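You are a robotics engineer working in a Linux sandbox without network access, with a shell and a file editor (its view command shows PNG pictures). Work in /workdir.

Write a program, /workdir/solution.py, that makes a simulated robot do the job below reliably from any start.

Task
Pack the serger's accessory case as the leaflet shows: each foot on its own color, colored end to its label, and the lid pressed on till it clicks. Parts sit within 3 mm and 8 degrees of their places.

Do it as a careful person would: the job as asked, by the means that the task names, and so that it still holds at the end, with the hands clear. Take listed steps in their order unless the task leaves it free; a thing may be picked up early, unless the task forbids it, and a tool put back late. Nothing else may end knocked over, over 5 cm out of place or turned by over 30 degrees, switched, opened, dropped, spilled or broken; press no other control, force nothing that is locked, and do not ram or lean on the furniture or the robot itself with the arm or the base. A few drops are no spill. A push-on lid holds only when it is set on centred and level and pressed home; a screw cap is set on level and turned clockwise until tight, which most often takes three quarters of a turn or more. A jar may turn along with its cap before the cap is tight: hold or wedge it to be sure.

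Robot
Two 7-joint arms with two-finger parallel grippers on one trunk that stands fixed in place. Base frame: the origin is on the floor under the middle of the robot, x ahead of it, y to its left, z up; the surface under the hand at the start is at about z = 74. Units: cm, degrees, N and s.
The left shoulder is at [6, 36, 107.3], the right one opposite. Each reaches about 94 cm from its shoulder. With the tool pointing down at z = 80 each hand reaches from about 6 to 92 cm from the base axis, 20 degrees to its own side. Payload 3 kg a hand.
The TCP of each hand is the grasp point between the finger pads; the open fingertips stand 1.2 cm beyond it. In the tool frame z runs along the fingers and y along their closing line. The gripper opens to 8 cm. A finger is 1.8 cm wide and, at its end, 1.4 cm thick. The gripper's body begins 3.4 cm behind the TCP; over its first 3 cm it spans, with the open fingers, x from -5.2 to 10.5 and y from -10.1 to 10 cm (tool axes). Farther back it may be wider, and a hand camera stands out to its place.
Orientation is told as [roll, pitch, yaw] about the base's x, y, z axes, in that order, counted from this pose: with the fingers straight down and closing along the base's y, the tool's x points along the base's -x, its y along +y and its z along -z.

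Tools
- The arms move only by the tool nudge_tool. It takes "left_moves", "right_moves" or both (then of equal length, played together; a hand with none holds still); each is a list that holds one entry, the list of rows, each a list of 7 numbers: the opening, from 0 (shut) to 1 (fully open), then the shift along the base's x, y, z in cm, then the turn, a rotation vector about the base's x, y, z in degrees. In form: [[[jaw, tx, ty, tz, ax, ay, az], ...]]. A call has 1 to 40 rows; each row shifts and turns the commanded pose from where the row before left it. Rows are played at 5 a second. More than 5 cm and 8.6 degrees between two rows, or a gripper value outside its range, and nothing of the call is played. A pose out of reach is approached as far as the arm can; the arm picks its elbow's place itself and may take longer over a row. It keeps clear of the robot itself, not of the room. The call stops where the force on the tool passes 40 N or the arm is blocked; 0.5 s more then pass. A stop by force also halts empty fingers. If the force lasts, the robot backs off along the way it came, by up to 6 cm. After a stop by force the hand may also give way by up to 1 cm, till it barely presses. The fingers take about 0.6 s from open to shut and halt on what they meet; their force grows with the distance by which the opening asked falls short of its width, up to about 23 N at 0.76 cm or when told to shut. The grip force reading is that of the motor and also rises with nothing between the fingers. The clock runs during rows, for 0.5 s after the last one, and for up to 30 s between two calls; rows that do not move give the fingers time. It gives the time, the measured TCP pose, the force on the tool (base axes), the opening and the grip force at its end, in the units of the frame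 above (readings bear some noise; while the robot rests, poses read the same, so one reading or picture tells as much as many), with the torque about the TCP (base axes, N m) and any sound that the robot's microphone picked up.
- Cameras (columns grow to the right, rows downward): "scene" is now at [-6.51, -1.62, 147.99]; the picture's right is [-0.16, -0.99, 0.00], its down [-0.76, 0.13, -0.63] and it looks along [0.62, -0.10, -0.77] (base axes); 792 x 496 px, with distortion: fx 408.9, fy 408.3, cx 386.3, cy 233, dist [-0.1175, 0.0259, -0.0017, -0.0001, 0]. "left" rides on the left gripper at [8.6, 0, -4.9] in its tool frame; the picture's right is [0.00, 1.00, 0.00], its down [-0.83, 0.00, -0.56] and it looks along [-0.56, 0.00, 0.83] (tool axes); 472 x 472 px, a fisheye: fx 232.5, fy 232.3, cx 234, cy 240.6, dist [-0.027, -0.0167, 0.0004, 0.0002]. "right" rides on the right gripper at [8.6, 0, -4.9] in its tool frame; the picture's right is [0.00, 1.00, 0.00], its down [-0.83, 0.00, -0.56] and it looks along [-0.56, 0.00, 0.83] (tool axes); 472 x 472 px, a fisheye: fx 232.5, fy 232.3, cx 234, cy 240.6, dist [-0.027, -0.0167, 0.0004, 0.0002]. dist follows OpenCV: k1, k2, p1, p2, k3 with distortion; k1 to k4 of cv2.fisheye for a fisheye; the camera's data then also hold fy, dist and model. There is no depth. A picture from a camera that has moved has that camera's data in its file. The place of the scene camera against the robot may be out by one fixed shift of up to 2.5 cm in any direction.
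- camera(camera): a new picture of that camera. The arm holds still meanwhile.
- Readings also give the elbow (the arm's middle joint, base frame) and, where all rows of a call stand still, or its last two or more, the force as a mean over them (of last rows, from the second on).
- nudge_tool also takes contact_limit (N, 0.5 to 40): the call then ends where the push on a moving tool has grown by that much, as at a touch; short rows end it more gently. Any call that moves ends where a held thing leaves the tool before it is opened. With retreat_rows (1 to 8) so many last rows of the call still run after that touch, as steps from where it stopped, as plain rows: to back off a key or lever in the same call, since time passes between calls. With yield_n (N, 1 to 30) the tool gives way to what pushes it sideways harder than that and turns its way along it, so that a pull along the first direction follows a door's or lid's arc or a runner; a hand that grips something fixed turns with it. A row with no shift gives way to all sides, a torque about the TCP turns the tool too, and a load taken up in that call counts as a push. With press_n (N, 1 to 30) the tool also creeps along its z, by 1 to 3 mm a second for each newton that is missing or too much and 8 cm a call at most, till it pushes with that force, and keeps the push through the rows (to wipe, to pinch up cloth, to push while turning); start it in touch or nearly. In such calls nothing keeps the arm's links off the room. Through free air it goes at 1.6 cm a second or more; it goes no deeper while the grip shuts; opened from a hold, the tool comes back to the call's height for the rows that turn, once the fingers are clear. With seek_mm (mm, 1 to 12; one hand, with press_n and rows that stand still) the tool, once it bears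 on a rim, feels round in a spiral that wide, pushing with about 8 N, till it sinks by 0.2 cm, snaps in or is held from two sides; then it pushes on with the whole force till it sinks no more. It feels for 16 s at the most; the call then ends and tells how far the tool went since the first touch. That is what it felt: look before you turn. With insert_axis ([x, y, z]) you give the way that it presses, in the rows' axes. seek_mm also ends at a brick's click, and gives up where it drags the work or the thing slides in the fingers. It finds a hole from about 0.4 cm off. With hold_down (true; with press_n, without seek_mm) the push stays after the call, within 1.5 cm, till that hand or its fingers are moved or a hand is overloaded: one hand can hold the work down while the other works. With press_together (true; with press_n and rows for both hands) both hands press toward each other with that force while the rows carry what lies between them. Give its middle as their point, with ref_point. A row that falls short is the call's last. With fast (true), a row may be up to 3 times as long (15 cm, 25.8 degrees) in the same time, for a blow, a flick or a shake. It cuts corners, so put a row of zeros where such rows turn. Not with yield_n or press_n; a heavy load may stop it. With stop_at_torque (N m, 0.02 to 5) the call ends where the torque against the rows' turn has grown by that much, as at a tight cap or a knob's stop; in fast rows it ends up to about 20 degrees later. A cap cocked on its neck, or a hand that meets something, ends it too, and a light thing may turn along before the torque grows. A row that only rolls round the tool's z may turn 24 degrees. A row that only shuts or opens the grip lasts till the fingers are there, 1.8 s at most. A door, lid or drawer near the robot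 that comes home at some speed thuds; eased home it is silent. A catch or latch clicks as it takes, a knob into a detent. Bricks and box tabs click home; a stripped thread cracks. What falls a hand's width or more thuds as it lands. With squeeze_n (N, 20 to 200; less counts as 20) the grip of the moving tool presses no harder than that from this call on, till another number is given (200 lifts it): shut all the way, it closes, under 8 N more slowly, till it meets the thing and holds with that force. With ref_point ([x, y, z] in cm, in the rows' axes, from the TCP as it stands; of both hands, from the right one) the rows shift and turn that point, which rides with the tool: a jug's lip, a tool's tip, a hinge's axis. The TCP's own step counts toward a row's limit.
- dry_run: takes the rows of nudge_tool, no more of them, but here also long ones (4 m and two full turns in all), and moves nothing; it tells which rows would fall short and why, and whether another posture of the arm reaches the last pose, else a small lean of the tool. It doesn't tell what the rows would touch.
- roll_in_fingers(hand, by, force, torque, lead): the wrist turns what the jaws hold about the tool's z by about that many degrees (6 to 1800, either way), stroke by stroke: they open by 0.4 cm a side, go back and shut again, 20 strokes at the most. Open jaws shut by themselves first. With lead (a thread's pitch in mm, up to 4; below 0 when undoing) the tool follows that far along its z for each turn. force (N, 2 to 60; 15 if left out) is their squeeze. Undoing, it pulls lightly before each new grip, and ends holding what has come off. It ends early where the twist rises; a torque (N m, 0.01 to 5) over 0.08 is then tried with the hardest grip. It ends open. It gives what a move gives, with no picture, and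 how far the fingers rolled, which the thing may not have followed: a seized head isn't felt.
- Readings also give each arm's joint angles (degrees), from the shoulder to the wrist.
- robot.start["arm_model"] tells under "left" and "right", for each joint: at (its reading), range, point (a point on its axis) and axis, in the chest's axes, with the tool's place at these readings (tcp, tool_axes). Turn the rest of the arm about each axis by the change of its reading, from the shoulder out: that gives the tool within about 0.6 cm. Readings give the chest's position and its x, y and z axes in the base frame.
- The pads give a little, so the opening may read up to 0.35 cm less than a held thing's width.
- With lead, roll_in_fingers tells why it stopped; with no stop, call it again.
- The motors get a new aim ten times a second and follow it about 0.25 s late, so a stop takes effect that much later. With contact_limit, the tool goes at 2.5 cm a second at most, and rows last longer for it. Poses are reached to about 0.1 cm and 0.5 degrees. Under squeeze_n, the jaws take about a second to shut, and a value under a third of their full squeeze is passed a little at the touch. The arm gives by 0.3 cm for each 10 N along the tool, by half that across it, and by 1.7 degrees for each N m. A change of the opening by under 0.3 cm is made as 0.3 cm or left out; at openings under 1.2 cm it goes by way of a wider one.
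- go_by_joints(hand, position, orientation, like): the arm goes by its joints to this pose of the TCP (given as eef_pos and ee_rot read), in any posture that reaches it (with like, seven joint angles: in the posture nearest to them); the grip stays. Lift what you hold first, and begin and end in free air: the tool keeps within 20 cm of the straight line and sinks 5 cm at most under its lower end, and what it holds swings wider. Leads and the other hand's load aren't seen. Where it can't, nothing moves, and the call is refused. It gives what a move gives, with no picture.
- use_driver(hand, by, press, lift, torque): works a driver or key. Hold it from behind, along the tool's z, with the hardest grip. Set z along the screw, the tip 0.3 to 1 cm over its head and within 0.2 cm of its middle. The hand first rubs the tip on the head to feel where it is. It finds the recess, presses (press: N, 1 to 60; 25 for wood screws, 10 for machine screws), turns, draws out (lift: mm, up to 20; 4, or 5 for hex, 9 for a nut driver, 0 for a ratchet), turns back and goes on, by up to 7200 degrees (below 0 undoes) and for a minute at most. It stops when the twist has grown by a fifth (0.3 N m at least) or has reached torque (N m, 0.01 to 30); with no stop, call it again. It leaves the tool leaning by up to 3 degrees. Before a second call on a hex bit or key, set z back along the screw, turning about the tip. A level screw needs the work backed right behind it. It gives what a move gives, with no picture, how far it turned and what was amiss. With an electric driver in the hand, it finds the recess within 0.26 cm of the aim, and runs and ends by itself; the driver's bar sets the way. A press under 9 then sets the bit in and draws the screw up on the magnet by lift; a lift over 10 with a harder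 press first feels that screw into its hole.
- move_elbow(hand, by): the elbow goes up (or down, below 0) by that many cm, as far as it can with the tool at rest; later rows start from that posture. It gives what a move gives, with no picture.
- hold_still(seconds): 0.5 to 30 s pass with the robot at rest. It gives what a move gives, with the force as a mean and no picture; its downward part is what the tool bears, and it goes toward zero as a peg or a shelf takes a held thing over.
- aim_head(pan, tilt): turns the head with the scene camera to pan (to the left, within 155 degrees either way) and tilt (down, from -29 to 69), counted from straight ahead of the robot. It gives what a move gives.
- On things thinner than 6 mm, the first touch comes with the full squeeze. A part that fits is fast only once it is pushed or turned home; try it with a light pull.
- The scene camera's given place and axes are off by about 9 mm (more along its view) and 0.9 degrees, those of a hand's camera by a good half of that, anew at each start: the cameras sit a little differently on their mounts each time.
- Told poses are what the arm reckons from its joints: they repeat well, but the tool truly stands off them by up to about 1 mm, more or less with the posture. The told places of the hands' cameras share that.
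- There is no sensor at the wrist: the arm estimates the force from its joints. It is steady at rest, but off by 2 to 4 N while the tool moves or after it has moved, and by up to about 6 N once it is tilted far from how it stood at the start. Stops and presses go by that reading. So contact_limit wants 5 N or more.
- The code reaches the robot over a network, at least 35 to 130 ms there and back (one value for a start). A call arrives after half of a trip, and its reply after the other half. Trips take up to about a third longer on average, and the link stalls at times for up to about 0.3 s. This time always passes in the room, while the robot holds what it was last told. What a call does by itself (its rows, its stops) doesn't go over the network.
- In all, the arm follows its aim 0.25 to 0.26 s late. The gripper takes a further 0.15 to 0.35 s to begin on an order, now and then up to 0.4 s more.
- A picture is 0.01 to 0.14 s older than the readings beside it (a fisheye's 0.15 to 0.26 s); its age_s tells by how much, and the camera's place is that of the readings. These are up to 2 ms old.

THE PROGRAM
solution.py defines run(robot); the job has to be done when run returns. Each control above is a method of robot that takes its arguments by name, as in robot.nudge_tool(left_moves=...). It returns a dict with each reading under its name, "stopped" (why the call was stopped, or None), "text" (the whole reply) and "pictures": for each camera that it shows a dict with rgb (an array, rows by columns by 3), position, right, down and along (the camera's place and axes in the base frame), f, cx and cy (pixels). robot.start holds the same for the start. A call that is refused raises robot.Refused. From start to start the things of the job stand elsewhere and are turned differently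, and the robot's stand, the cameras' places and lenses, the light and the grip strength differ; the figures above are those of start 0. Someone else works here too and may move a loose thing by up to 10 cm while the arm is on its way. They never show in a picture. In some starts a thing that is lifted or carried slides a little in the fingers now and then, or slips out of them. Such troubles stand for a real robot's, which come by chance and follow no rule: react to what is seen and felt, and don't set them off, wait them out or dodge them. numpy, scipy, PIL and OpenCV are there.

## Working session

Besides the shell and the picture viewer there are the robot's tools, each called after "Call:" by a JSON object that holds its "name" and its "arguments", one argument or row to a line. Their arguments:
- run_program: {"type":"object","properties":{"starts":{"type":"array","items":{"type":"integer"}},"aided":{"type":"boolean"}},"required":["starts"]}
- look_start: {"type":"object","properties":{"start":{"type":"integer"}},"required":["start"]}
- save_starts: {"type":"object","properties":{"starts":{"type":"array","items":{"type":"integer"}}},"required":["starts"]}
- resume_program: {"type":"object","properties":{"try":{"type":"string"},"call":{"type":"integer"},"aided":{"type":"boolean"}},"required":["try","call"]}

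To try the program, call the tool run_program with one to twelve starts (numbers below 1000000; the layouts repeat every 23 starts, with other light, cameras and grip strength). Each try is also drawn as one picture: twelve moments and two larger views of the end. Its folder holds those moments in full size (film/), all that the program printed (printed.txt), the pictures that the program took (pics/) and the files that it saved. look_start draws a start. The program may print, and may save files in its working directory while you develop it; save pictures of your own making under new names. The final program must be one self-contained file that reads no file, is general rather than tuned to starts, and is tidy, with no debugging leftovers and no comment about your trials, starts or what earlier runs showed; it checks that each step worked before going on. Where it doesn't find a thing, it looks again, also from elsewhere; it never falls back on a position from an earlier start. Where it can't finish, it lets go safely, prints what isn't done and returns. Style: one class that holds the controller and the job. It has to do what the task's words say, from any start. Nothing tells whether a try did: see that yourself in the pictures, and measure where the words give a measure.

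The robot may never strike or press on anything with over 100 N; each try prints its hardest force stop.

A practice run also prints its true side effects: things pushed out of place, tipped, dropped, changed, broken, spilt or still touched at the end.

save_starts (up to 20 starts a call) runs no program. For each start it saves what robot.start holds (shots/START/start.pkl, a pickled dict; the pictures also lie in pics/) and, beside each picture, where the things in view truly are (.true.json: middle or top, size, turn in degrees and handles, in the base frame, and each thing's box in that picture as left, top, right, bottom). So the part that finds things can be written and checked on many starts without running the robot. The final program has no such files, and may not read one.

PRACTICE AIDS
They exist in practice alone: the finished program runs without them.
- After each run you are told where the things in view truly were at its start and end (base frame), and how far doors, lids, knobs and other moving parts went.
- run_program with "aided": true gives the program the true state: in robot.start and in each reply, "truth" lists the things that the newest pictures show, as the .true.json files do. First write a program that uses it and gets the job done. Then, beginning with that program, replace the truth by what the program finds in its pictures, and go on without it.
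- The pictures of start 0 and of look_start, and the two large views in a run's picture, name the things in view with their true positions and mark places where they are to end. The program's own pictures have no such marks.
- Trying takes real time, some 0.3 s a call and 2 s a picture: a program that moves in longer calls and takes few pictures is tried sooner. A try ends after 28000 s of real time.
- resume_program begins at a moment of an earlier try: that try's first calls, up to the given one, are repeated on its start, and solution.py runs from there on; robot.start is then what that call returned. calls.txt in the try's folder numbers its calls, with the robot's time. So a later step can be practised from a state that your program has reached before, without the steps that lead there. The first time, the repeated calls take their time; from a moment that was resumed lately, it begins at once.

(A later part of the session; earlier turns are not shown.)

```bash
cd /workdir && cat src/d_planning.py
```

```text
# ---------------------------------------------------------------------------------------------- planning

SIDES = {'left': 1, 'right': -1}
PARKING = {'left': (42, 40, 102), 'right': (40, -52, 102)}
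PITCH_RANGE = (-27, 45)
APPROACH = 5.0
# The least height of the tool on long ways: it clears loose things wherever they may have been moved.
CRUISE = 83.0


def shoulder(hand):
    return np.array([6, 36 * SIDES[hand], 107.3])


def upright(yaw, pitch=0.0, roll=0.0, place=(0, 0, 0)):
    """Tool poses with the fingers down: rolled, then pitched about their closing line. Pitch lifts the camera."""
    turns = [pose_of(turn=np.multiply.outer(amount, axis)) for amount, axis in ((yaw, Z), (roll, X), (pitch + 180, Y))]
    return pose_of(place) @ turns[0] @ turns[1] @ turns[2]


def posture(hand, tools):
    """The arm's stretch from shoulder to wrist and its bearing, the tool's swing from upright and the sideways part of
    that, the wrist's bend, its twist from the middle of its range, and the distance from the other, parked hand."""
    axis = tools[..., :3, 2]
    arm = tools[..., :3, 3] - 20.7 * axis - shoulder(hand)
    wrist = arm - 8.8 * unit(arm - (arm * axis).sum(-1, keepdims=True) * axis)
    stretch, outward, swing = norm(wrist, axis=-1), unit(arm * (1, 1, 0)), turn_between(-Z, axis)
    slope = np.arcsin(unit(wrist)[..., 2:]) - np.arccos(np.minimum(stretch / 78.6 + 6.07 / stretch, 1))[..., None] - 0.21
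    yaw = heading(-(pose_of(turn=-swing) @ tools)[..., :3, 0])
    gap = tools[..., :2, 3] - next(place[:2] for other, place in PARKING.items() if other != hand)
    return Record(stretch=stretch, bearing=heading(arm), swing=swing, lean=abs((swing * outward).sum(-1)),
                  apart=np.minimum(norm(gap, axis=-1), norm(gap - 26 * axis[..., :2], axis=-1)),
                  bend=angle(outward * np.cos(slope) + Z * np.sin(slope), axis),
                  twist=((yaw - heading(arm)) * SIDES[hand] + 225) % 360 - 180)


def strain(hand, tools, longest=71.0):
    """A cost for coming near the arm's limits; infinite beyond them."""
    arm = posture(hand, tools)
    spare = 164 - abs(arm.twist)
    cost = (0.3 * np.maximum(arm.stretch - 68, 0) + 0.15 * np.maximum(31 - arm.stretch, 0)
            + 0.025 * np.maximum(45 - spare + arm.lean * 30 / np.maximum(arm.bend, 20), 0)
            + 0.04 * np.maximum(25 - arm.bend, 0))
    within = (arm.stretch > 24) & (arm.stretch < longest) & (spare > 8) & (arm.apart > 26)
    return np.where(within & (tools[..., 1, 3] * SIDES[hand] > -26), cost, np.inf)


def between(hand, start, goal):
    """Tool poses, a row apart, on the straight way to the goal. The wrist turns the way that it can."""
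    first, last = posture(hand, start), posture(hand, goal)

    def poses(count):
        shares = np.linspace(0, 1, count + 1)
        swung = pose_of(start[:3, 3] + np.outer(shares, goal[:3, 3] - start[:3, 3]),
                        first.swing + np.outer(shares, last.swing - first.swing))
        twists = first.twist + shares * (last.twist - first.twist)
        return swung @ upright(posture(hand, swung @ upright(0.0)).bearing + (twists - 45) * SIDES[hand])

    trial = poses(20)
    shifts, turns = change(trial[:-1], trial[1:])
    return poses(int(20 * max(norm(shifts, axis=1).max() / 4.4, norm(turns, axis=1).max() / 8)) + 1)[1:]


def room(points, obstacles):
    """For each set of points: how far it stays from the table and the obstacles, up to 2 cm."""
    gaps = np.minimum(points[..., 2] - TABLE_TOP, 2)
    low, high = points.min((0, 1)) - 2, points.max((0, 1)) + 2
    for model, pose in obstacles:
        corners = carry(pose, model.corners)
        if (corners.max(0) > low).all() and (corners.min(0) < high).all():
            near = ((points > corners.min(0) - 2) & (points < corners.max(0) + 2)).all(-1)
            gaps[near] = np.minimum(gaps[near], clearance(model, pose, points[near]))
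    return gaps.min(-1)


def finger_points(tools, openings):
    side = FINGER.edges + np.multiply.outer(np.broadcast_to(openings, len(tools)) / 2, Y)[:, None]
    return carry(tools, np.concatenate([side, side * (1, -1, 1)], 1))


def hand_room(tools, openings, obstacles):
    """The room round the hand; its body needs more of it than the fingers do."""
    return np.minimum(room(finger_points(tools, openings), obstacles), room(carry(tools, HAND.edges), obstacles) - 0.4)


def tightness(gaps, least, ample):
    return np.where(gaps < least, np.inf, np.maximum(ample - gaps, 0) / ample)


def best_first(costs, *penalties):
    """Indices from the lowest cost up. The penalties take long to reckon, so they are added a batch at a time."""
    order = np.argsort(costs)[:np.isfinite(costs).sum()]
    for start in range(0, len(order), 150):
        chosen = order[start:start + 150]
        totals = costs[chosen]
        for penalty in penalties:
            if len(chosen):
                totals = totals + penalty(chosen)
                chosen, totals = chosen[np.isfinite(totals)], totals[np.isfinite(totals)]
        yield from chosen[np.argsort(totals)]


def route(hand, start, goal, opening, load, obstacles):
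    """A path with room all along it: straight if it can be, else over the top. None if there is none."""
    def gaps(tools):
        spare = hand_room(tools, opening, obstacles)
        if load:
            spare = np.minimum(spare, room(carry(tools @ load.held, load.thing.model.edges[::3]), obstacles))
        return spare

    ends = gaps(np.array([start, goal]))
    low, high = sorted((start[2, 3], goal[2, 3]))
    detours = [[moved(end, (-back, 0, max(high, CRUISE) + rise - end[2, 3])) for end in (start, goal)]
               for back, rise in sorted(product((0, 6, 14), (0, 2, 5, 9, 15)), key=sum)]
    for detour in [[]] * int(low > CRUISE - 0.1 or norm((goal - start)[:2, 3]) < 12) + detours:
        corners = [start, *detour, goal]
        legs = [between(hand, a, b) for a, b in zip(corners, corners[1:])]
        path = np.concatenate([poses for leg in legs for poses in (leg, leg[-1:])])
        halfway = moved(path[:-1], *[part / 2 for part in change(path[:-1], path[1:])])
        checked = np.concatenate([path, halfway])
        needed = np.min([ends[i] - 0.1 + norm(checked[:, :3, 3] - end[:3, 3], axis=1) / 5
                         for i, end in enumerate((start, goal))], 0)
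        arm = posture(hand, checked)
        if arm.stretch.max() < 71.8 and arm.apart.min() > 23 and (gaps(checked) > np.minimum(needed, 1.2)).all():
            return path
    return None


def outlook(hand, tool, likeness, point, distance, obstacles):
    """A tool pose, turned much like the given one, from which the camera looks down on a point; None if there is none."""
    twist, pitch, bend, extra = combinations(range(-135, 136, 15), (0, -20, 15, 30), (-24, -12, 0, 10), (0, 3, 7))
    tools = upright(heading(point - shoulder(hand)) + (twist - 45) * SIDES[hand], pitch)
    sights = (tools @ MOUNT @ pose_of(turn=np.outer(-bend, X)))[:, :3, 2]
    tools = moved(tools, point - sights * (distance + extra)[:, None] - (tools @ MOUNT)[:, :3, 3])
    costs = (strain(hand, tools) + likeness * abs(twist - posture(hand, tool).twist) / 200 + abs(twist - 45) / 400
             + abs(pitch) / 60 + np.maximum(angle(sights, -Z) - 22, 0) / 15 + abs(bend + 12) / 80 + extra / 6)
    return next((tools[i] for i in best_first(costs, lambda chosen: tightness(
        hand_room(tools[chosen], 8, obstacles), 1.2, 1.2))), None)


def side_view(hand, tool, obstacles):
    """The tool's pose turned by about a quarter round the vertical, or None if there is no room for that."""
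    turn, back = combinations((90, -90, 65, -65), (0, 3))
    tools = moved(tool, np.outer(back, unit(shoulder(hand) - tool[:3, 3])), np.outer(turn, Z))
    costs = strain(hand, tools) + abs(abs(turn) - 90) / 25 + back / 3 + tightness(hand_room(tools, 8, obstacles), 1.2, 1.2)
    return tools[costs.argmin()] if np.isfinite(costs.min()) else None


def backed_off(tools, distance):
    """The tool poses, drawn up as steeply as the pads' plane allows."""
    closing = tools[..., :3, 1]
    return moved(tools, distance * unit(Z - closing * closing[..., 2:]))


def square_grips(thing):
    """Grips across a flat-lying thing that leave the fingertips room to put it into its pocket."""
    side, play, spin, pitch, along = combinations((1, -1), (2.4, 1.2, 0.6), thing.spins, (-20, -10, 0, 10, 20),
                                                  thing.grips[:3])
    none = 0 * side
    return Record(side=side, play=play, spin=spin, pitch=pitch, along=along, axis=np.ones(len(side), int), skew=none,
                  roll=none, shift=none, reach=0.15,
                  costs=abs(pitch) / 25 + 0.8 * abs(along - thing.grips[0]) + 0.5 / play)


def free_grips(thing, pose, random, count=40000):
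    """Grips drawn at random: also by the ends, askew, tilted or off centre."""
    axis = random.choice(np.flatnonzero(abs(pose[2, :3]) < 0.7), count)
    skew, roll, shift = random.uniform(-1, 1, (3, count)) ** 3 * [np.where(axis, 75, 18), [16] * count, [3] * count]
    pitch, play = random.uniform(*PITCH_RANGE, count), random.choice((2.4, 1.2, 0.6), count)
    along = np.where(axis, random.choice(thing.grips, count), 0)
    return Record(side=random.choice((1, -1), count), play=play, spin=0 * play, pitch=pitch, along=along, axis=axis,
                  skew=skew, roll=roll, shift=shift, reach=0.5,
                  costs=(abs(pitch) / 60 + abs(along - thing.grips[0]) / 4 + 0.5 / play + abs(skew) / 25 + abs(roll) / 30
                         + abs(shift) / 3 + 0.6 * (axis == 0)))


def grasps(thing, pose, supports, grips):
    """For each grip: the tool's pose, its opening, and the thing's pose in the fingers once they have turned it square."""
    poses = pose @ pose_of(turn=np.outer(grips.spin, Z))
    across = grips.side[:, None] * poses[np.arange(len(poses)), :3, grips.axis]
    middle = carry(poses, (np.outer(grips.along, X) + thing.grip_height * Z)[:, None])[:, 0]
    tools = upright(heading(across) - 90 + grips.skew, grips.pitch, grips.roll)
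    tools = moved(tools, middle - 0.85 * tools[:, :3, 2] + 0.75 * tools[:, 2, :1] * tools[:, :3, 0])
    lowest = carry(tools, [(-0.9, 0, 1.22), (0.9, 0, 1.22)])[..., 2].min(1)
    tools = moved(tools, np.outer(middle[:, 2] - grips.reach - lowest, Z))

    def span(places):
        points = carry((inv(tools) @ places).astype(np.float32), outline)
        inside = np.where(abs(points[..., 0]) < 1.3, points[..., 1], 0)
        return inside.min(1), inside.max(1)

    outline = np.vstack([thing.model.corners, thing.model.edges]).astype(np.float32)
    outline = outline[outline[:, 2] > thing.grip_height - 0.65]
    outline = outline[np.unique(np.round(outline / (0.4, 0.2, 0.7)), axis=0, return_index=True)[1]]
    squared = pose_of(middle, turn_between(across, tools[:, :3, 1])) @ pose_of(-middle) @ poses
    (low, high), (first, last) = span(poses), span(squared)
    openings = np.minimum(high - low + grips.play + 2 * abs(grips.shift), 8)
    held = pose_of(np.outer(-(first + last) / 2, Y)) @ inv(tools) @ squared
    tools = tools @ pose_of(np.outer((low + high) / 2 + grips.shift, Y))

    tips = carry(tools, np.stack([np.c_[x + 0 * openings, sign * (openings / 2 + y), 1.22 + 0 * openings]
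                                  for x, y, sign in product((-1.1, 1.1), (-0.2, 1.6), (-1, 1))], 1))
    raised = np.maximum(0.2 - (tips[..., 2] - ground_under(supports, tips)).min(1), 0)
    lifts = pose_of(np.outer(raised, Z))
    costs = grips.costs + 4 * abs(across[:, 2] - tools[:, 2, 1]) + np.where(raised < 0.55, 3 * raised, np.inf)
    return Record(tools=lifts @ tools, openings=openings, widths=last - first, held=inv(lifts @ tools) @ tools @ held,
                  sweeping=abs(grips.skew) / 10 + abs(grips.shift) > 0.5, costs=costs)


def levelling(held):
    """The tool's pitch and roll that bring a held thing nearest to upright, and how far off that leaves it. A rolled
    hand cannot get down to the ground, so roll is only used where it gains much."""
    up = held[..., :3, 2]
    pitch = np.clip(np.degrees(np.arctan2(up[..., 0], -up[..., 2])), *PITCH_RANGE)
    pitched = (upright(0.0, pitch) @ held)[..., :3, 2]
    roll = np.where((abs(pitched[..., 1]) > 0.8), np.sign(pitched[..., 1]) * 42, 0)
    return Record(pitch=pitch, roll=roll, tilt=angle((upright(0.0, pitch, roll) @ held)[..., :3, 2], Z))


def pick_penalties(thing, pose, options, obstacles):
    """Costs for a lack of room on the way down to a grasp, and for what the thing sweeps as the fingers move it."""
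    def descent(distance):
        return lambda chosen: tightness(hand_room(backed_off(options.tools[chosen], distance), options.openings[chosen],
                                                  [*obstacles, (thing.model, pose)]), 0.08, 0.4) / 2

    def sweep(chosen):
        points = thing.model.edges[::3]
        before = room(carry(pose[None], points) + 0.4 * Z, obstacles)
        after = room(carry(options.tools[chosen] @ options.held[chosen], points) + 0.4 * Z, obstacles)
        return np.where(options.sweeping[chosen] & (after < np.minimum(before, 0.1) - 0.1), np.inf, 0)

    return [descent(0), sweep, descent(1), descent(2.5), descent(APPROACH)]


def resting_place(hand, thing, held, opening, origin, seat, supports, obstacles):
    """A tool pose that sets a held thing down as upright as it can, on a free level place from which it can be seated."""
    x, y, yaw = combinations(range(40, 80, 3), range(-28, 37, 4), range(0, 360, 20))
    level = levelling(held)
    mat, tools = supports[0][1], upright(yaw, level.pitch, level.roll)
    tools = moved(tools, np.c_[x, y, TABLE_TOP + 0 * x] - (tools @ held)[:, :3, 3])
    rests = pose_of((tools @ held)[:, :3, 3], np.outer(heading((tools @ held)[:, :3, 0]), Z))
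    grips = upright(np.array([0.0, 180.0]), place=Z * (thing.grip_height + 1))
    onward = np.min([strain(other, rests @ grip, 69) + np.minimum(strain(other, seat @ grip), 4)
                     for other in SIDES for grip in grips], 0)
    costs = (strain(hand, tools) + 2 * np.minimum(onward, 5) + np.maximum(abs(x - 54) - 10, 0) / 20
             + np.hypot(x - origin[0], y - origin[1]) / 60 + angle(rests[:, :3, 0], seat[:3, 0]) / 200)
    margin = thing.model.high[:2] + np.clip(13 - thing.model.high[:2].max(), 0, 3)
    plot = np.array([(*(margin * shares), 0) for shares in product(np.linspace(-1, 1, 7), repeat=2)])

    def free_and_level(chosen):
        points = carry(rests[chosen], plot)
        ground = ground_under(supports, points)
        lowest = np.min([carry(tools[chosen] @ held, thing.model.corners)[..., 2].min(1) - 0.1,
                         finger_points(tools[chosen], opening)[..., 2].min(1) - 0.25,
                         carry(tools[chosen], HAND.corners)[..., 2].min(1) - 0.8], 0)
        tools[chosen, 2, 3] += ground.max(1) - lowest
        points[..., 2] = ground + 1
        usable = (np.ptp(ground, axis=1) == 0) & (ground.max(1) < TABLE_TOP + 1) & in_work_area(points, mat, 3).all(1)
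        return np.where(usable, tightness(room(points, obstacles), 0.8, 0.8), np.inf)

    def roomy(chosen):
        later = np.min([room(carry(rests[chosen] @ grip, HAND.edges), obstacles) for grip in grips], 0)
        return tightness(hand_room(tools[chosen], opening, obstacles), 0.1, 0.2) + tightness(later, 1, 2)

    return next((tools[i] for i in best_first(costs, free_and_level, roomy)), None)


def plans(thing, pose, seat, supports, obstacles, active, tool, failures):
    """Plans to take a thing to its seat, best first; then plans to put it where that will be possible.
    Earlier failures shuffle the order, so that the same grip is not tried over and over."""
    random = np.random.default_rng(failures)
    ready = (thing is LID or pose[2, 2] > 0.9995 and pose[2, 3] < TABLE_TOP + 1.5) and failures % 5 < 4
    for direct in (True, False, False, False)[not ready:]:
        options = grasps(thing, pose, supports, square_grips(thing) if direct else free_grips(thing, pose, random))
        count, goals = len(options.costs), seat @ inv(options.held)
        costs = np.concatenate([options.costs + strain(hand, options.tools, 71.0 if direct else 71.6)
                                + (strain(hand, goals, 70.3) if direct else levelling(options.held).tilt / 8)
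                                + (angle(options.tools[:, :3, 0], tool[:3, 0]) / 400 if hand == active else 0.8)
                                + random.uniform(0, 0.4 * min(failures, 3), count) for hand in SIDES])
        penalties = pick_penalties(thing, pose, options, obstacles)
        if direct:
            penalties.append(lambda chosen: tightness(hand_room(moved(goals[chosen], 0.3 * Z), options.widths[chosen] + 0.3,
                                                                obstacles), -0.1, 0.3))
        ranked = best_first(costs, *[lambda chosen, penalty=penalty: penalty(chosen % count) for penalty in penalties])
        for i in islice(ranked, 10):
            hand, i = list(SIDES)[i // count], i % count
            goal = goals[i] if direct else resting_place(hand, thing, options.held[i], min(options.widths[i] + 1.5, 8),
                                                         pose[:3, 3], seat, supports, obstacles)
            if goal is not None:
                yield Record(thing=thing, hand=hand, direct=direct, grasp=options.tools[i], opening=options.openings[i],
                             width=options.widths[i], held=options.held[i], goal=goal)
```

```bash
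cd /workdir && head -c 29000 src/e_packer.py
```

```text
# ----------------------------------------------------------------------------------------------- the job

ATTEMPTS = 12
ROUNDS = 3
# Roll, pitch and yaw of the views from which a hand's camera is calibrated.
CALIBRATION_VIEWS = [(0, 0, 70), (25, 0, 20), (-22, 0, 20), (0, 22, -40), (0, -18, -80), (0, 0, -140), (0, 0, 0)]
# Places to look at, from the mat's middle, so that all of the work area is seen.
SURVEY = [(15, -30), (-3, -30), (-24, -30), (-24, -8), (15, -8), (15, 14), (15, 38), (-3, 38), (-24, 38), (-24, 14), (-3, 14)]
# Places, along and across a seat, at which a load is tried one after the other.
PROBES = [(0, 0), (0.14, 0), (-0.14, 0), (0, 0.12), (0, -0.12), (0.3, 0), (-0.3, 0),
          (0.14, 0.12), (-0.14, 0.12), (-0.14, -0.12), (0.14, -0.12)]


class Packer:
    """Finds the parts, seats them one by one and presses the lid on. A step that fails raises RuntimeError."""

    def __init__(self, robot):
        self.robot, self.reading, self.hand = robot, robot.start, 'right'
        self.hands = {}
        for hand in SIDES:
            told = view_of(robot.start['pictures'][hand], MOUNT, USUAL_TINT).tool
            self.hands[hand] = Record(mount=MOUNT, tint=USUAL_TINT, opening=8.0, aim=told,
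                                      offset=told[:3, 3] - robot.start[hand + '_eef_pos'])
        self.mat = self.case = self.leaflet = self.load = self.trouble = None
        self.poses, self.packed, self.sounds, self.failures = {}, [], [], 0
        self.at_seat, self.on_side, self.upset = set(), set(), False

    # What is known

    @property
    def arm(self):
        return self.hands[self.hand]

    def tool(self):
        turn = Rotation.from_euler('xyz', self.reading[self.hand + '_ee_rot'], degrees=True).as_rotvec(degrees=True)
        return pose_of(self.reading[self.hand + '_eef_pos'] + self.arm.offset, turn) @ upright(0.0)

    def width(self):
        return self.reading[self.hand + '_grip_width']

    def push(self):
        return self.reading.get(self.hand + '_mean force', self.reading[self.hand + '_wrist_force'])[2]

    def supports(self):
        return [(MAT, self.mat), (CASE_BLOCK, self.case)]

    def others(self, thing=None):
        """The parts and the lid, except for one of them, each with its pose."""
        poses = {**self.poses, **{name: self.case @ THINGS[name].seat for name in self.packed}}
        return [(THINGS[name], pose) for name, pose in poses.items() if THINGS[name] is not thing]

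    def obstacles(self, thing=None):
        if self.mat is None:
            return []
        leaflet = (LEAFLET_ROW, self.mat) if self.leaflet is None else (LEAFLET, self.leaflet)
        return [*self.supports(), (SURROUNDS, self.mat), leaflet, *[(other.model, pose) for other, pose in self.others(thing)]]

    def uncluttered(self, view, thing=None):
        """The view without the leaflet and the loose things other than this one."""
        leaflet = [] if self.leaflet is None else [(LEAFLET, self.leaflet)]
        return screened(view, [(other.outline, pose) for other, pose in self.others(thing)] + leaflet)

    def cleared(self, view, thing):
        """The view without anything that is known and might pass for this thing."""
        view = self.uncluttered(view, thing)
        return screened(view, [(CASE_BLOCK, self.case)]) if thing is LID else against_case(view, self.case)

    # Moving

    def rows(self, path):
        shifts, turns = change(np.concatenate([self.arm.aim[None], path[:-1]]), path)
        return {self.hand + '_moves': [np.c_[np.full(len(path), self.arm.opening / 8), shifts, turns].tolist()]}

    def play(self, path, still=0, **options):
        """Moves along a path and then rests for some rows. Tells whether nothing stopped the hand."""
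        path = np.concatenate([path, path[-1:].repeat(still, 0)])
        for start in range(0, len(path), 40):
            self.reading = self.robot.nudge_tool(**self.rows(path[start:start + 40]), **options)
            self.arm.aim = path[:start + 40][-1]
            shift, turn = change(self.arm.aim, self.tool())
            stopped = self.reading['stopped'] or 'out of reach' in self.reading['text'] or norm(shift) > 2.5 or norm(turn) > 6
            if stopped:
                self.arm.aim = self.tool()
            if self.reading.get('heard'):
                self.sounds.append(self.reading['heard'])
            if self.load and self.width() < 0.4:
                self.poses[self.load.thing.name], self.load = self.tool() @ self.load.held, None
                raise RuntimeError('it slipped from the fingers')
            if stopped:
                return False
        return True

    def glide(self, goal, still=0, **options):
        return self.play(between(self.hand, self.arm.aim, goal), still, **options)

    def rise(self, height):
        self.glide(backed_off(self.arm.aim, height))

    def travel(self, goal, still=0):
        """Goes round all obstacles to a pose. After a long rest there, the aim is drawn toward what the arm reads."""
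        thing = self.load and self.load.thing
        path = route(self.hand, self.arm.aim, goal, self.arm.opening or self.width(), self.load, self.obstacles(thing))
        if path is None or not self.play(path, still):
            raise RuntimeError('the way is blocked')
        if still > 2:
            self.arm.aim = moved(goal, *[0.4 * error for error in change(goal, self.tool())])

    def set_jaws(self, opening):
        self.arm.opening = min(opening, 8)
        self.play(self.arm.aim[None])

    def park(self):
        self.travel(upright(0.0, place=PARKING[self.hand]))

    def use(self, hand):
        if hand != self.hand:
            self.park()
            self.hand = hand

    def can_follow(self, *goals):
        legs = [between(self.hand, a, b) for a, b in zip((self.arm.aim, *goals), goals)]
        try:
            reply = self.robot.dry_run(**self.rows(np.concatenate([leg[(len(leg) - 1) % 5::5] for leg in legs])))
        except self.robot.Refused:
            return False
        return not any(key.endswith('would fall short') for key in reply)

    # Looking

    def picture(self):
        return view_of(self.robot.camera(camera=self.hand)['pictures'][self.hand], self.arm.mount, self.arm.tint)

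    def look(self):
        view = self.picture()
        return screened(view if self.mat is None else without_floor(view, self.mat), fingers(view.tool, self.width()))

    def face(self, point, distance, grasp=None):
        """Turns a camera on a point. It does so from a pose like the grasp, if one is given, so that the camera's errors
        cancel when the thing is put down; otherwise with whichever hand has it easier."""
        if not self.load:
            if grasp is None and (norm((point - shoulder(self.hand))[:2]) > 80 or point[1] * SIDES[self.hand] < -12):
                self.use(min(SIDES, key=lambda hand: norm(point - shoulder(hand))))
            self.arm.opening = 8.0
        like, likeness = (self.arm.aim, 1) if grasp is None else (grasp, 3)
        goal = outlook(self.hand, like, likeness, point, distance + 4 * bool(self.load), self.obstacles())
        if goal is None:
            raise RuntimeError('there is no view of it')
        self.travel(goal, still=1 if distance > 20 else 3)

    def look_at(self, point, distance):
        self.face(point, distance)
        return self.look()

    def look_two_ways(self):
        """Views from where the hand is and, if there is room, from a quarter turn round."""
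        views, side = [self.look()], side_view(self.hand, self.arm.aim, self.obstacles())
        if side is not None:
            self.travel(side, still=2)
            views.append(self.look())
        return views

    def get_bearings(self):
        """Finds the case and the mat roughly, from high up with both hands."""
        self.mat = None
        for forward, height in ((48, 100), (56, 104), (42, 104)):
            views = []
            for hand, side in SIDES.items():
                self.hand = hand
                self.glide(upright(0.0, place=(forward, 21 * side, height)), still=1)
                views.append(self.look())
            self.case = find_case(views)
            if self.case is not None:
                self.mat = find_mat(views, self.case[:3, 3])
                self.hand = 'left'
                self.use('right')
                return
        raise RuntimeError('the case is not to be seen')

    def calibrate_camera(self):
        """Finds where the camera of the hand in use sits on it, and its colour cast, from views of the case."""
        views, middle, side = [], carry(self.case, Z * 2), SIDES[self.hand]
        back, up = combinations(range(0, 25, 2), range(0, 9, 2))
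        shifts = np.outer(back, unit((shoulder(self.hand) - middle) * (1, 1, 0))) + np.outer(up, Z)
        for roll, pitch, yaw in CALIBRATION_VIEWS:
            tool = upright(heading(middle - shoulder(self.hand)) + yaw * side, pitch, roll * side)
            tools = pose_of(shifts + middle - carry(tool @ MOUNT, Z * 21)) @ tool
            usable = np.isfinite(strain(self.hand, tools, 70)) & (hand_room(tools, 8, self.obstacles()) > 1.5)
            usable &= tools[:, 2, 3] > TABLE_TOP + 9.5
            if usable.any():
                self.travel(tools[np.where(usable, back + up, np.inf).argmin()], still=2)
                views.append(self.look())
        mount, case = calibrate(views, self.arm.mount, self.case)
        if len(views) < 5 or min(sharpness(CASE, case, view) for view in views) < 0.3:
            raise RuntimeError('the views of the case do not agree')
        self.arm.mount, self.arm.tint, self.case = mount, self.arm.tint + tint_of(views, case), case

    def survey(self):
        """Looks over the work area and notes where the mat, the leaflet and all loose things are."""
        places = carry(self.mat, [(x, y, 1) for x, y in SURVEY])
        views = [self.look_at(place, 24) for place in places[::1 if self.hand == 'right' else -1]]
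        self.mat = find_mat(views, self.mat[:3, 3])
        self.leaflet = find_leaflet(views, self.mat)
        self.poses, self.at_seat = {}, set()
        for thing in sorted(THINGS.values(), key=lambda thing: -thing.model.high[0]):
            if thing.name not in self.packed:
                self.note(thing, spot(thing, [self.cleared(view, thing) for view in views], self.mat, self.supports()))

    def note(self, thing, sighting):
        """Keeps a sighting if it is convincing, and tells whether it is."""
        convincing = sighting is not None and sighting.worth > thing.least_worth
        if convincing:
            self.poses[thing.name] = sighting.pose
        return convincing

    def find_case_again(self):
        for distance in (26, 32):
            view = self.look_at(self.case[:3, 3], distance)
            case = find_case([view])
            if case is not None:
                self.case = fit(CASE, case, [self.uncluttered(view)], ON_GROUND, reaches=(9, 6, 4, 3, 2))
                return
        raise RuntimeError('the case is not to be seen')

    def refit_case(self, view):
        """The case's pose as one close view has it, which also becomes its noted place; None if it has been moved."""
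        case = fit(CASE, self.case, [view], (0.5, 0.5, 0.2, 1, 1, 3), reaches=(10, 7, 5, 3, 2, 2))
        if sharpness(CASE, case, view) < 0.3:
            return None
        self.case = pose_of(np.r_[case[:2, 3], self.case[2, 3]], Z * heading(case[:3, 0]))
        return case

    def take_stock(self):
        """After a failed step, makes sure of the case's place, and now and then of everything else."""
        if self.upset:
            self.find_case_again()
            if self.failures % 3 == 2:
                self.survey()
            self.upset = False

    def hunt(self, thing):
        """Finds a thing again: first round where it last was, then everywhere. A part that is nowhere to be seen can
        only be in its own pocket, where its colour does not stand out."""
        last = self.poses.pop(thing.name, None)
        if last is not None:
            view = self.look_at(np.r_[last[:2, 3], TABLE_TOP + 1.5], 24)
            if self.note(thing, spot(thing, [self.cleared(view, thing)], self.mat, self.supports())):
                return
        self.find_case_again()
        self.survey()
        if thing.name not in self.poses:
            if thing is LID:
                raise RuntimeError('the lid is not to be seen')
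            self.poses[thing.name] = moved(self.case @ thing.seat, 0.3 * Z)
            self.at_seat.add(thing.name)

    def sight(self, thing, views):
        """Notes how a thing lies near its noted place, and tells whether the last view shows it there."""
        views = [self.cleared(view, thing) for view in views]
        mark = carry(self.poses[thing.name], thing.model.skin[thing.model.paint == thing.mark].mean(0))
        near = [place for place, area in patches(views[0], thing.mark, mark[2]) if area > 0.4 and norm(place - mark) < 3.5]
        sighting = locate(altered(thing, rests=[(thing.rests[1][0], 0)]) if thing.name in self.on_side else thing,
                          near[0] if near else mark, views, self.supports())
        last, _ = support(thing.model, sighting.pose[None], views[-1], evidence_maps(thing.model, views[-1]))
        return last[0] > thing.least_worth / 3 and self.note(thing, sighting)

    def measure_load(self):
        """Measures, in one picture, the case and how the load sits in the fingers. Returns the tool's goal, or None
        if the case has been moved."""
        view, thing = self.picture(), self.load.thing
        loaded = view.tool @ self.load.held
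        behind = screened(view, [(thing.outline, loaded), *fingers(view.tool, self.width())])
        case = self.refit_case(self.uncluttered(behind, thing))
        if case is None:
            return None
        self.load.held = inv(view.tool) @ fit(thing.outline, loaded, [view], (0.01, 0.15, 0.01, 0.05, 0.05, 0.05))
        seat = case @ thing.seat
        return pose_of((*seat[:2, 3], self.case[2, 3] + thing.seat[2, 3]), Z * heading(seat[:3, 0])) @ inv(self.load.held)

    def aligned(self, views):
        """The views with their cameras set right by the case that they show."""
        cases = [self.refit_case(self.uncluttered(view)) for view in views]
        if any(case is None for case in cases):
            raise RuntimeError('the case has been moved')
        return [altered(view, camera=self.case @ inv(case) @ view.camera) for view, case in zip(views, cases)]

    def is_seated(self, thing, views):
        """Tells whether a part is seen in its seat; if not, notes how it lies there."""
        found = fit_at_seat(thing, self.case @ thing.seat, views)
        self.last = found
        if found.sharpness > 0.4 and found.miss < 0.43:
            return True
        self.poses[thing.name] = found.pose
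        if found.sharpness > 0.4:
            self.at_seat.add(thing.name)
        return False

    def inspect(self):
        """Looks into both halves of the case and takes any part that is not seated off the list of packed ones."""
        self.take_stock()
        for x in (-6, 6):
            self.face(carry(self.case, (x, 0, 2)), 15)
            views = self.aligned(self.look_two_ways())
            self.packed = [name for name in self.packed
                           if THINGS[name].seat[0, 3] * x < 0 or self.is_seated(THINGS[name], views)]
        return True

    # Handling

    def choose_plan(self, thing):
        """The best plan that the arm can follow, or None. Its hand is taken into use."""
        for plan in plans(thing, self.poses[thing.name], self.case @ thing.seat, self.supports(), self.obstacles(thing),
                          self.hand, self.arm.aim, self.failures):
            self.use(plan.hand)
            above = backed_off(plan.grasp, APPROACH)
            if self.can_follow(above, plan.grasp, above, moved(plan.goal, thing.hover * Z), plan.goal):
                return plan
        return None

    def hover(self, plan, still=0):
        if plan is None:
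            raise RuntimeError('there is no way to grip it')
        self.arm.opening = plan.opening
        self.travel(backed_off(plan.grasp, APPROACH), still)
        return plan

    def approach(self, thing):
        """Brings a hand over the thing, looking thrice on the way. Returns the plan, or None if it must begin anew."""
        plan = self.choose_plan(thing)
        if thing.name in self.at_seat:
            self.at_seat.remove(thing.name)
            return self.hover(plan)
        self.face(carry(self.poses[thing.name], Z * thing.grip_height), 15, plan and plan.grasp)
        views, hand = self.look_two_ways(), self.hand
        for last in (False, True):
            if not self.sight(thing, views):
                return self.hunt(thing)
            plan = self.choose_plan(thing)
            if self.hand != hand:
                return None
            self.hover(plan, still=0 if last else 3)
            if not last:
                views.append(self.look())
        return plan

    def pick(self, plan):
        if not self.glide(plan.grasp, still=3, contact_limit=10):
            raise RuntimeError('the fingers met something')
        thing, held = plan.thing, inv(self.tool()) @ plan.grasp @ plan.held
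        held[:3, :3], held[1, 3] = plan.held[:3, :3], plan.held[1, 3]
        self.set_jaws(0)
        missed = self.width() < 0.6 or plan.direct and abs(self.width() - plan.width) > 0.45
        if plan.direct and not missed and not thing.upright_widths[0] < self.width() < thing.upright_widths[1]:
            self.on_side.add(thing.name)
        elif not missed:
            self.load = Record(thing=thing, held=held)
            self.on_side.discard(thing.name)
            return self.rise(APPROACH)
        self.set_jaws(plan.opening)
        raise RuntimeError('it does not sit in the fingers as it should')

    def let_go(self, play):
        self.poses[self.load.thing.name], self.load = self.tool() @ self.load.held, None
        self.set_jaws(self.width() + play)
        self.rise(APPROACH)

    def set_down(self, goal=None):
        """Puts the load down on a free place."""
        thing = self.load.thing
        if goal is None:
            goal = resting_place(self.hand, thing, self.load.held, min(self.width() + 1.5, 8), self.arm.aim[:3, 3],
                                 self.case @ thing.seat, self.supports(), self.obstacles(thing))
        if goal is None:
            raise RuntimeError('there is no free place')
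        self.travel(moved(goal, thing.hover * Z))
        self.glide(goal, contact_limit=8)
        self.let_go(1.5)

    def press(self, goal, height):
        """Slowly takes the aim to a height over the goal. Returns the height at which the tool stays."""
        heights = np.linspace(self.arm.aim[2, 3] - goal[2, 3], height, 5)[1:]
        self.play(moved(goal, np.outer(heights, Z)), still=2)
        return self.tool()[2, 3] - goal[2, 3]

    def bring_over_seat(self):
        """Carries the load over its seat and returns the tool's pose for seating it."""
        thing = self.load.thing
        for _ in range(3):
            self.travel(moved(self.case @ thing.seat @ inv(self.load.held), thing.hover * Z), still=3)
            goal = self.measure_load()
            if goal is None:
                self.find_case_again()
            elif norm((goal - self.arm.aim)[:2, 3]) < 1:
                return goal
        raise RuntimeError('its place is not to be made out')

    def lower_into_seat(self, goal):
        """Feels lightly for the seat round the goal, then presses the load to the seat's floor. Returns the tool's
        pose there."""
        depth = self.load.thing.depth
        for offset in PROBES:
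            trial = moved(goal, (goal @ self.load.held)[:3, :2] @ offset)
            above = moved(trial, (depth + 0.5) * Z)
            if not self.glide(above, still=2, contact_limit=10):
                break
            if self.press(trial, depth - 0.3) < depth - 0.15 and self.press_home(trial):
                return trial
            self.glide(above)
        raise RuntimeError('it does not go into its place')

    def press_home(self, goal):
        """Presses the load to the floor of its seat, and the lid on till it clicks. Tells whether it went home."""
        self.sounds = []
        down = self.press(goal, -0.6) < 0.4 * self.load.thing.depth
        if self.load.thing is not LID:
            return down
        while down and not self.sounds and self.push() < 31 and self.arm.aim[2, 3] > goal[2, 3] - 2.2:
            self.press(goal, self.arm.aim[2, 3] - goal[2, 3] - 0.2)
        return bool(self.sounds)

    def attempt(self, thing):
        """One go at seating a thing, or at putting it where the next go can. Tells whether it is seated."""
        self.take_stock()
        plan = self.approach(thing) if thing.name in self.poses else self.hunt(thing)
        if plan is None:
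            return False
        self.pick(plan)
        if not plan.direct:
            self.set_down(plan.goal)
            return False
        goal = self.lower_into_seat(self.bring_over_seat())
        self.press(goal, self.tool()[2, 3] - goal[2, 3] - 0.05)
        self.let_go(1.5 if thing is LID else 0.55)
        self.set_jaws(8)
        if thing is LID or self.is_seated(thing, self.aligned(self.look_two_ways())):
            self.packed.append(thing.name)
        return thing.name in self.packed

    # The job

    def get_clear(self):
        """Gets the hand up and empty, however a failed step has left it."""
        if self.arm.aim[2, 3] < CRUISE - 2:
            self.rise(CRUISE - self.arm.aim[2, 3])
        if self.load:
            self.rise(2)
            self.set_down()

    def persist(self, step, *arguments):
        """Repeats a step till it tells that it is done or the attempts are used up. Tells whether it is done."""
        self.failures = 0
        for _ in range(ATTEMPTS):
            try:
                self.get_clear()
                if step(*arguments):
                    return True
            except (RuntimeError, self.robot.Refused) as trouble:
                self.trouble, self.failures, self.upset = trouble, self.failures + 1, True
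        return False

    def set_up(self):
        self.get_bearings()
        self.calibrate_camera()
        self.use('left')
        self.calibrate_camera()
        self.survey()
        self.upset = False
        return True

    def pack(self):
        """Seats the parts in the leaflet's order and, once all are seen in their places, the lid."""
        for _ in range(ROUNDS):
            for thing in PARTS:
                if thing.name not in self.packed:
                    self.persist(self.attempt, thing)
            if self.persist(self.inspect) and len(self.packed) == len(PARTS) and self.persist(self.attempt, LID):
                return

    def withdraw(self):
        self.park()
        return True

    def do_job(self):
        if self.persist(self.set_up):
            self.pack()
        self.persist(self.withdraw)
        missing = [name for name in THINGS if name not in self.packed]
        print(f'Not done: {", ".join(missing)} (last trouble: {self.trouble}).' if missing else 'The case is packed and shut.')


def run(robot):
    Packer(robot).do_job()
```

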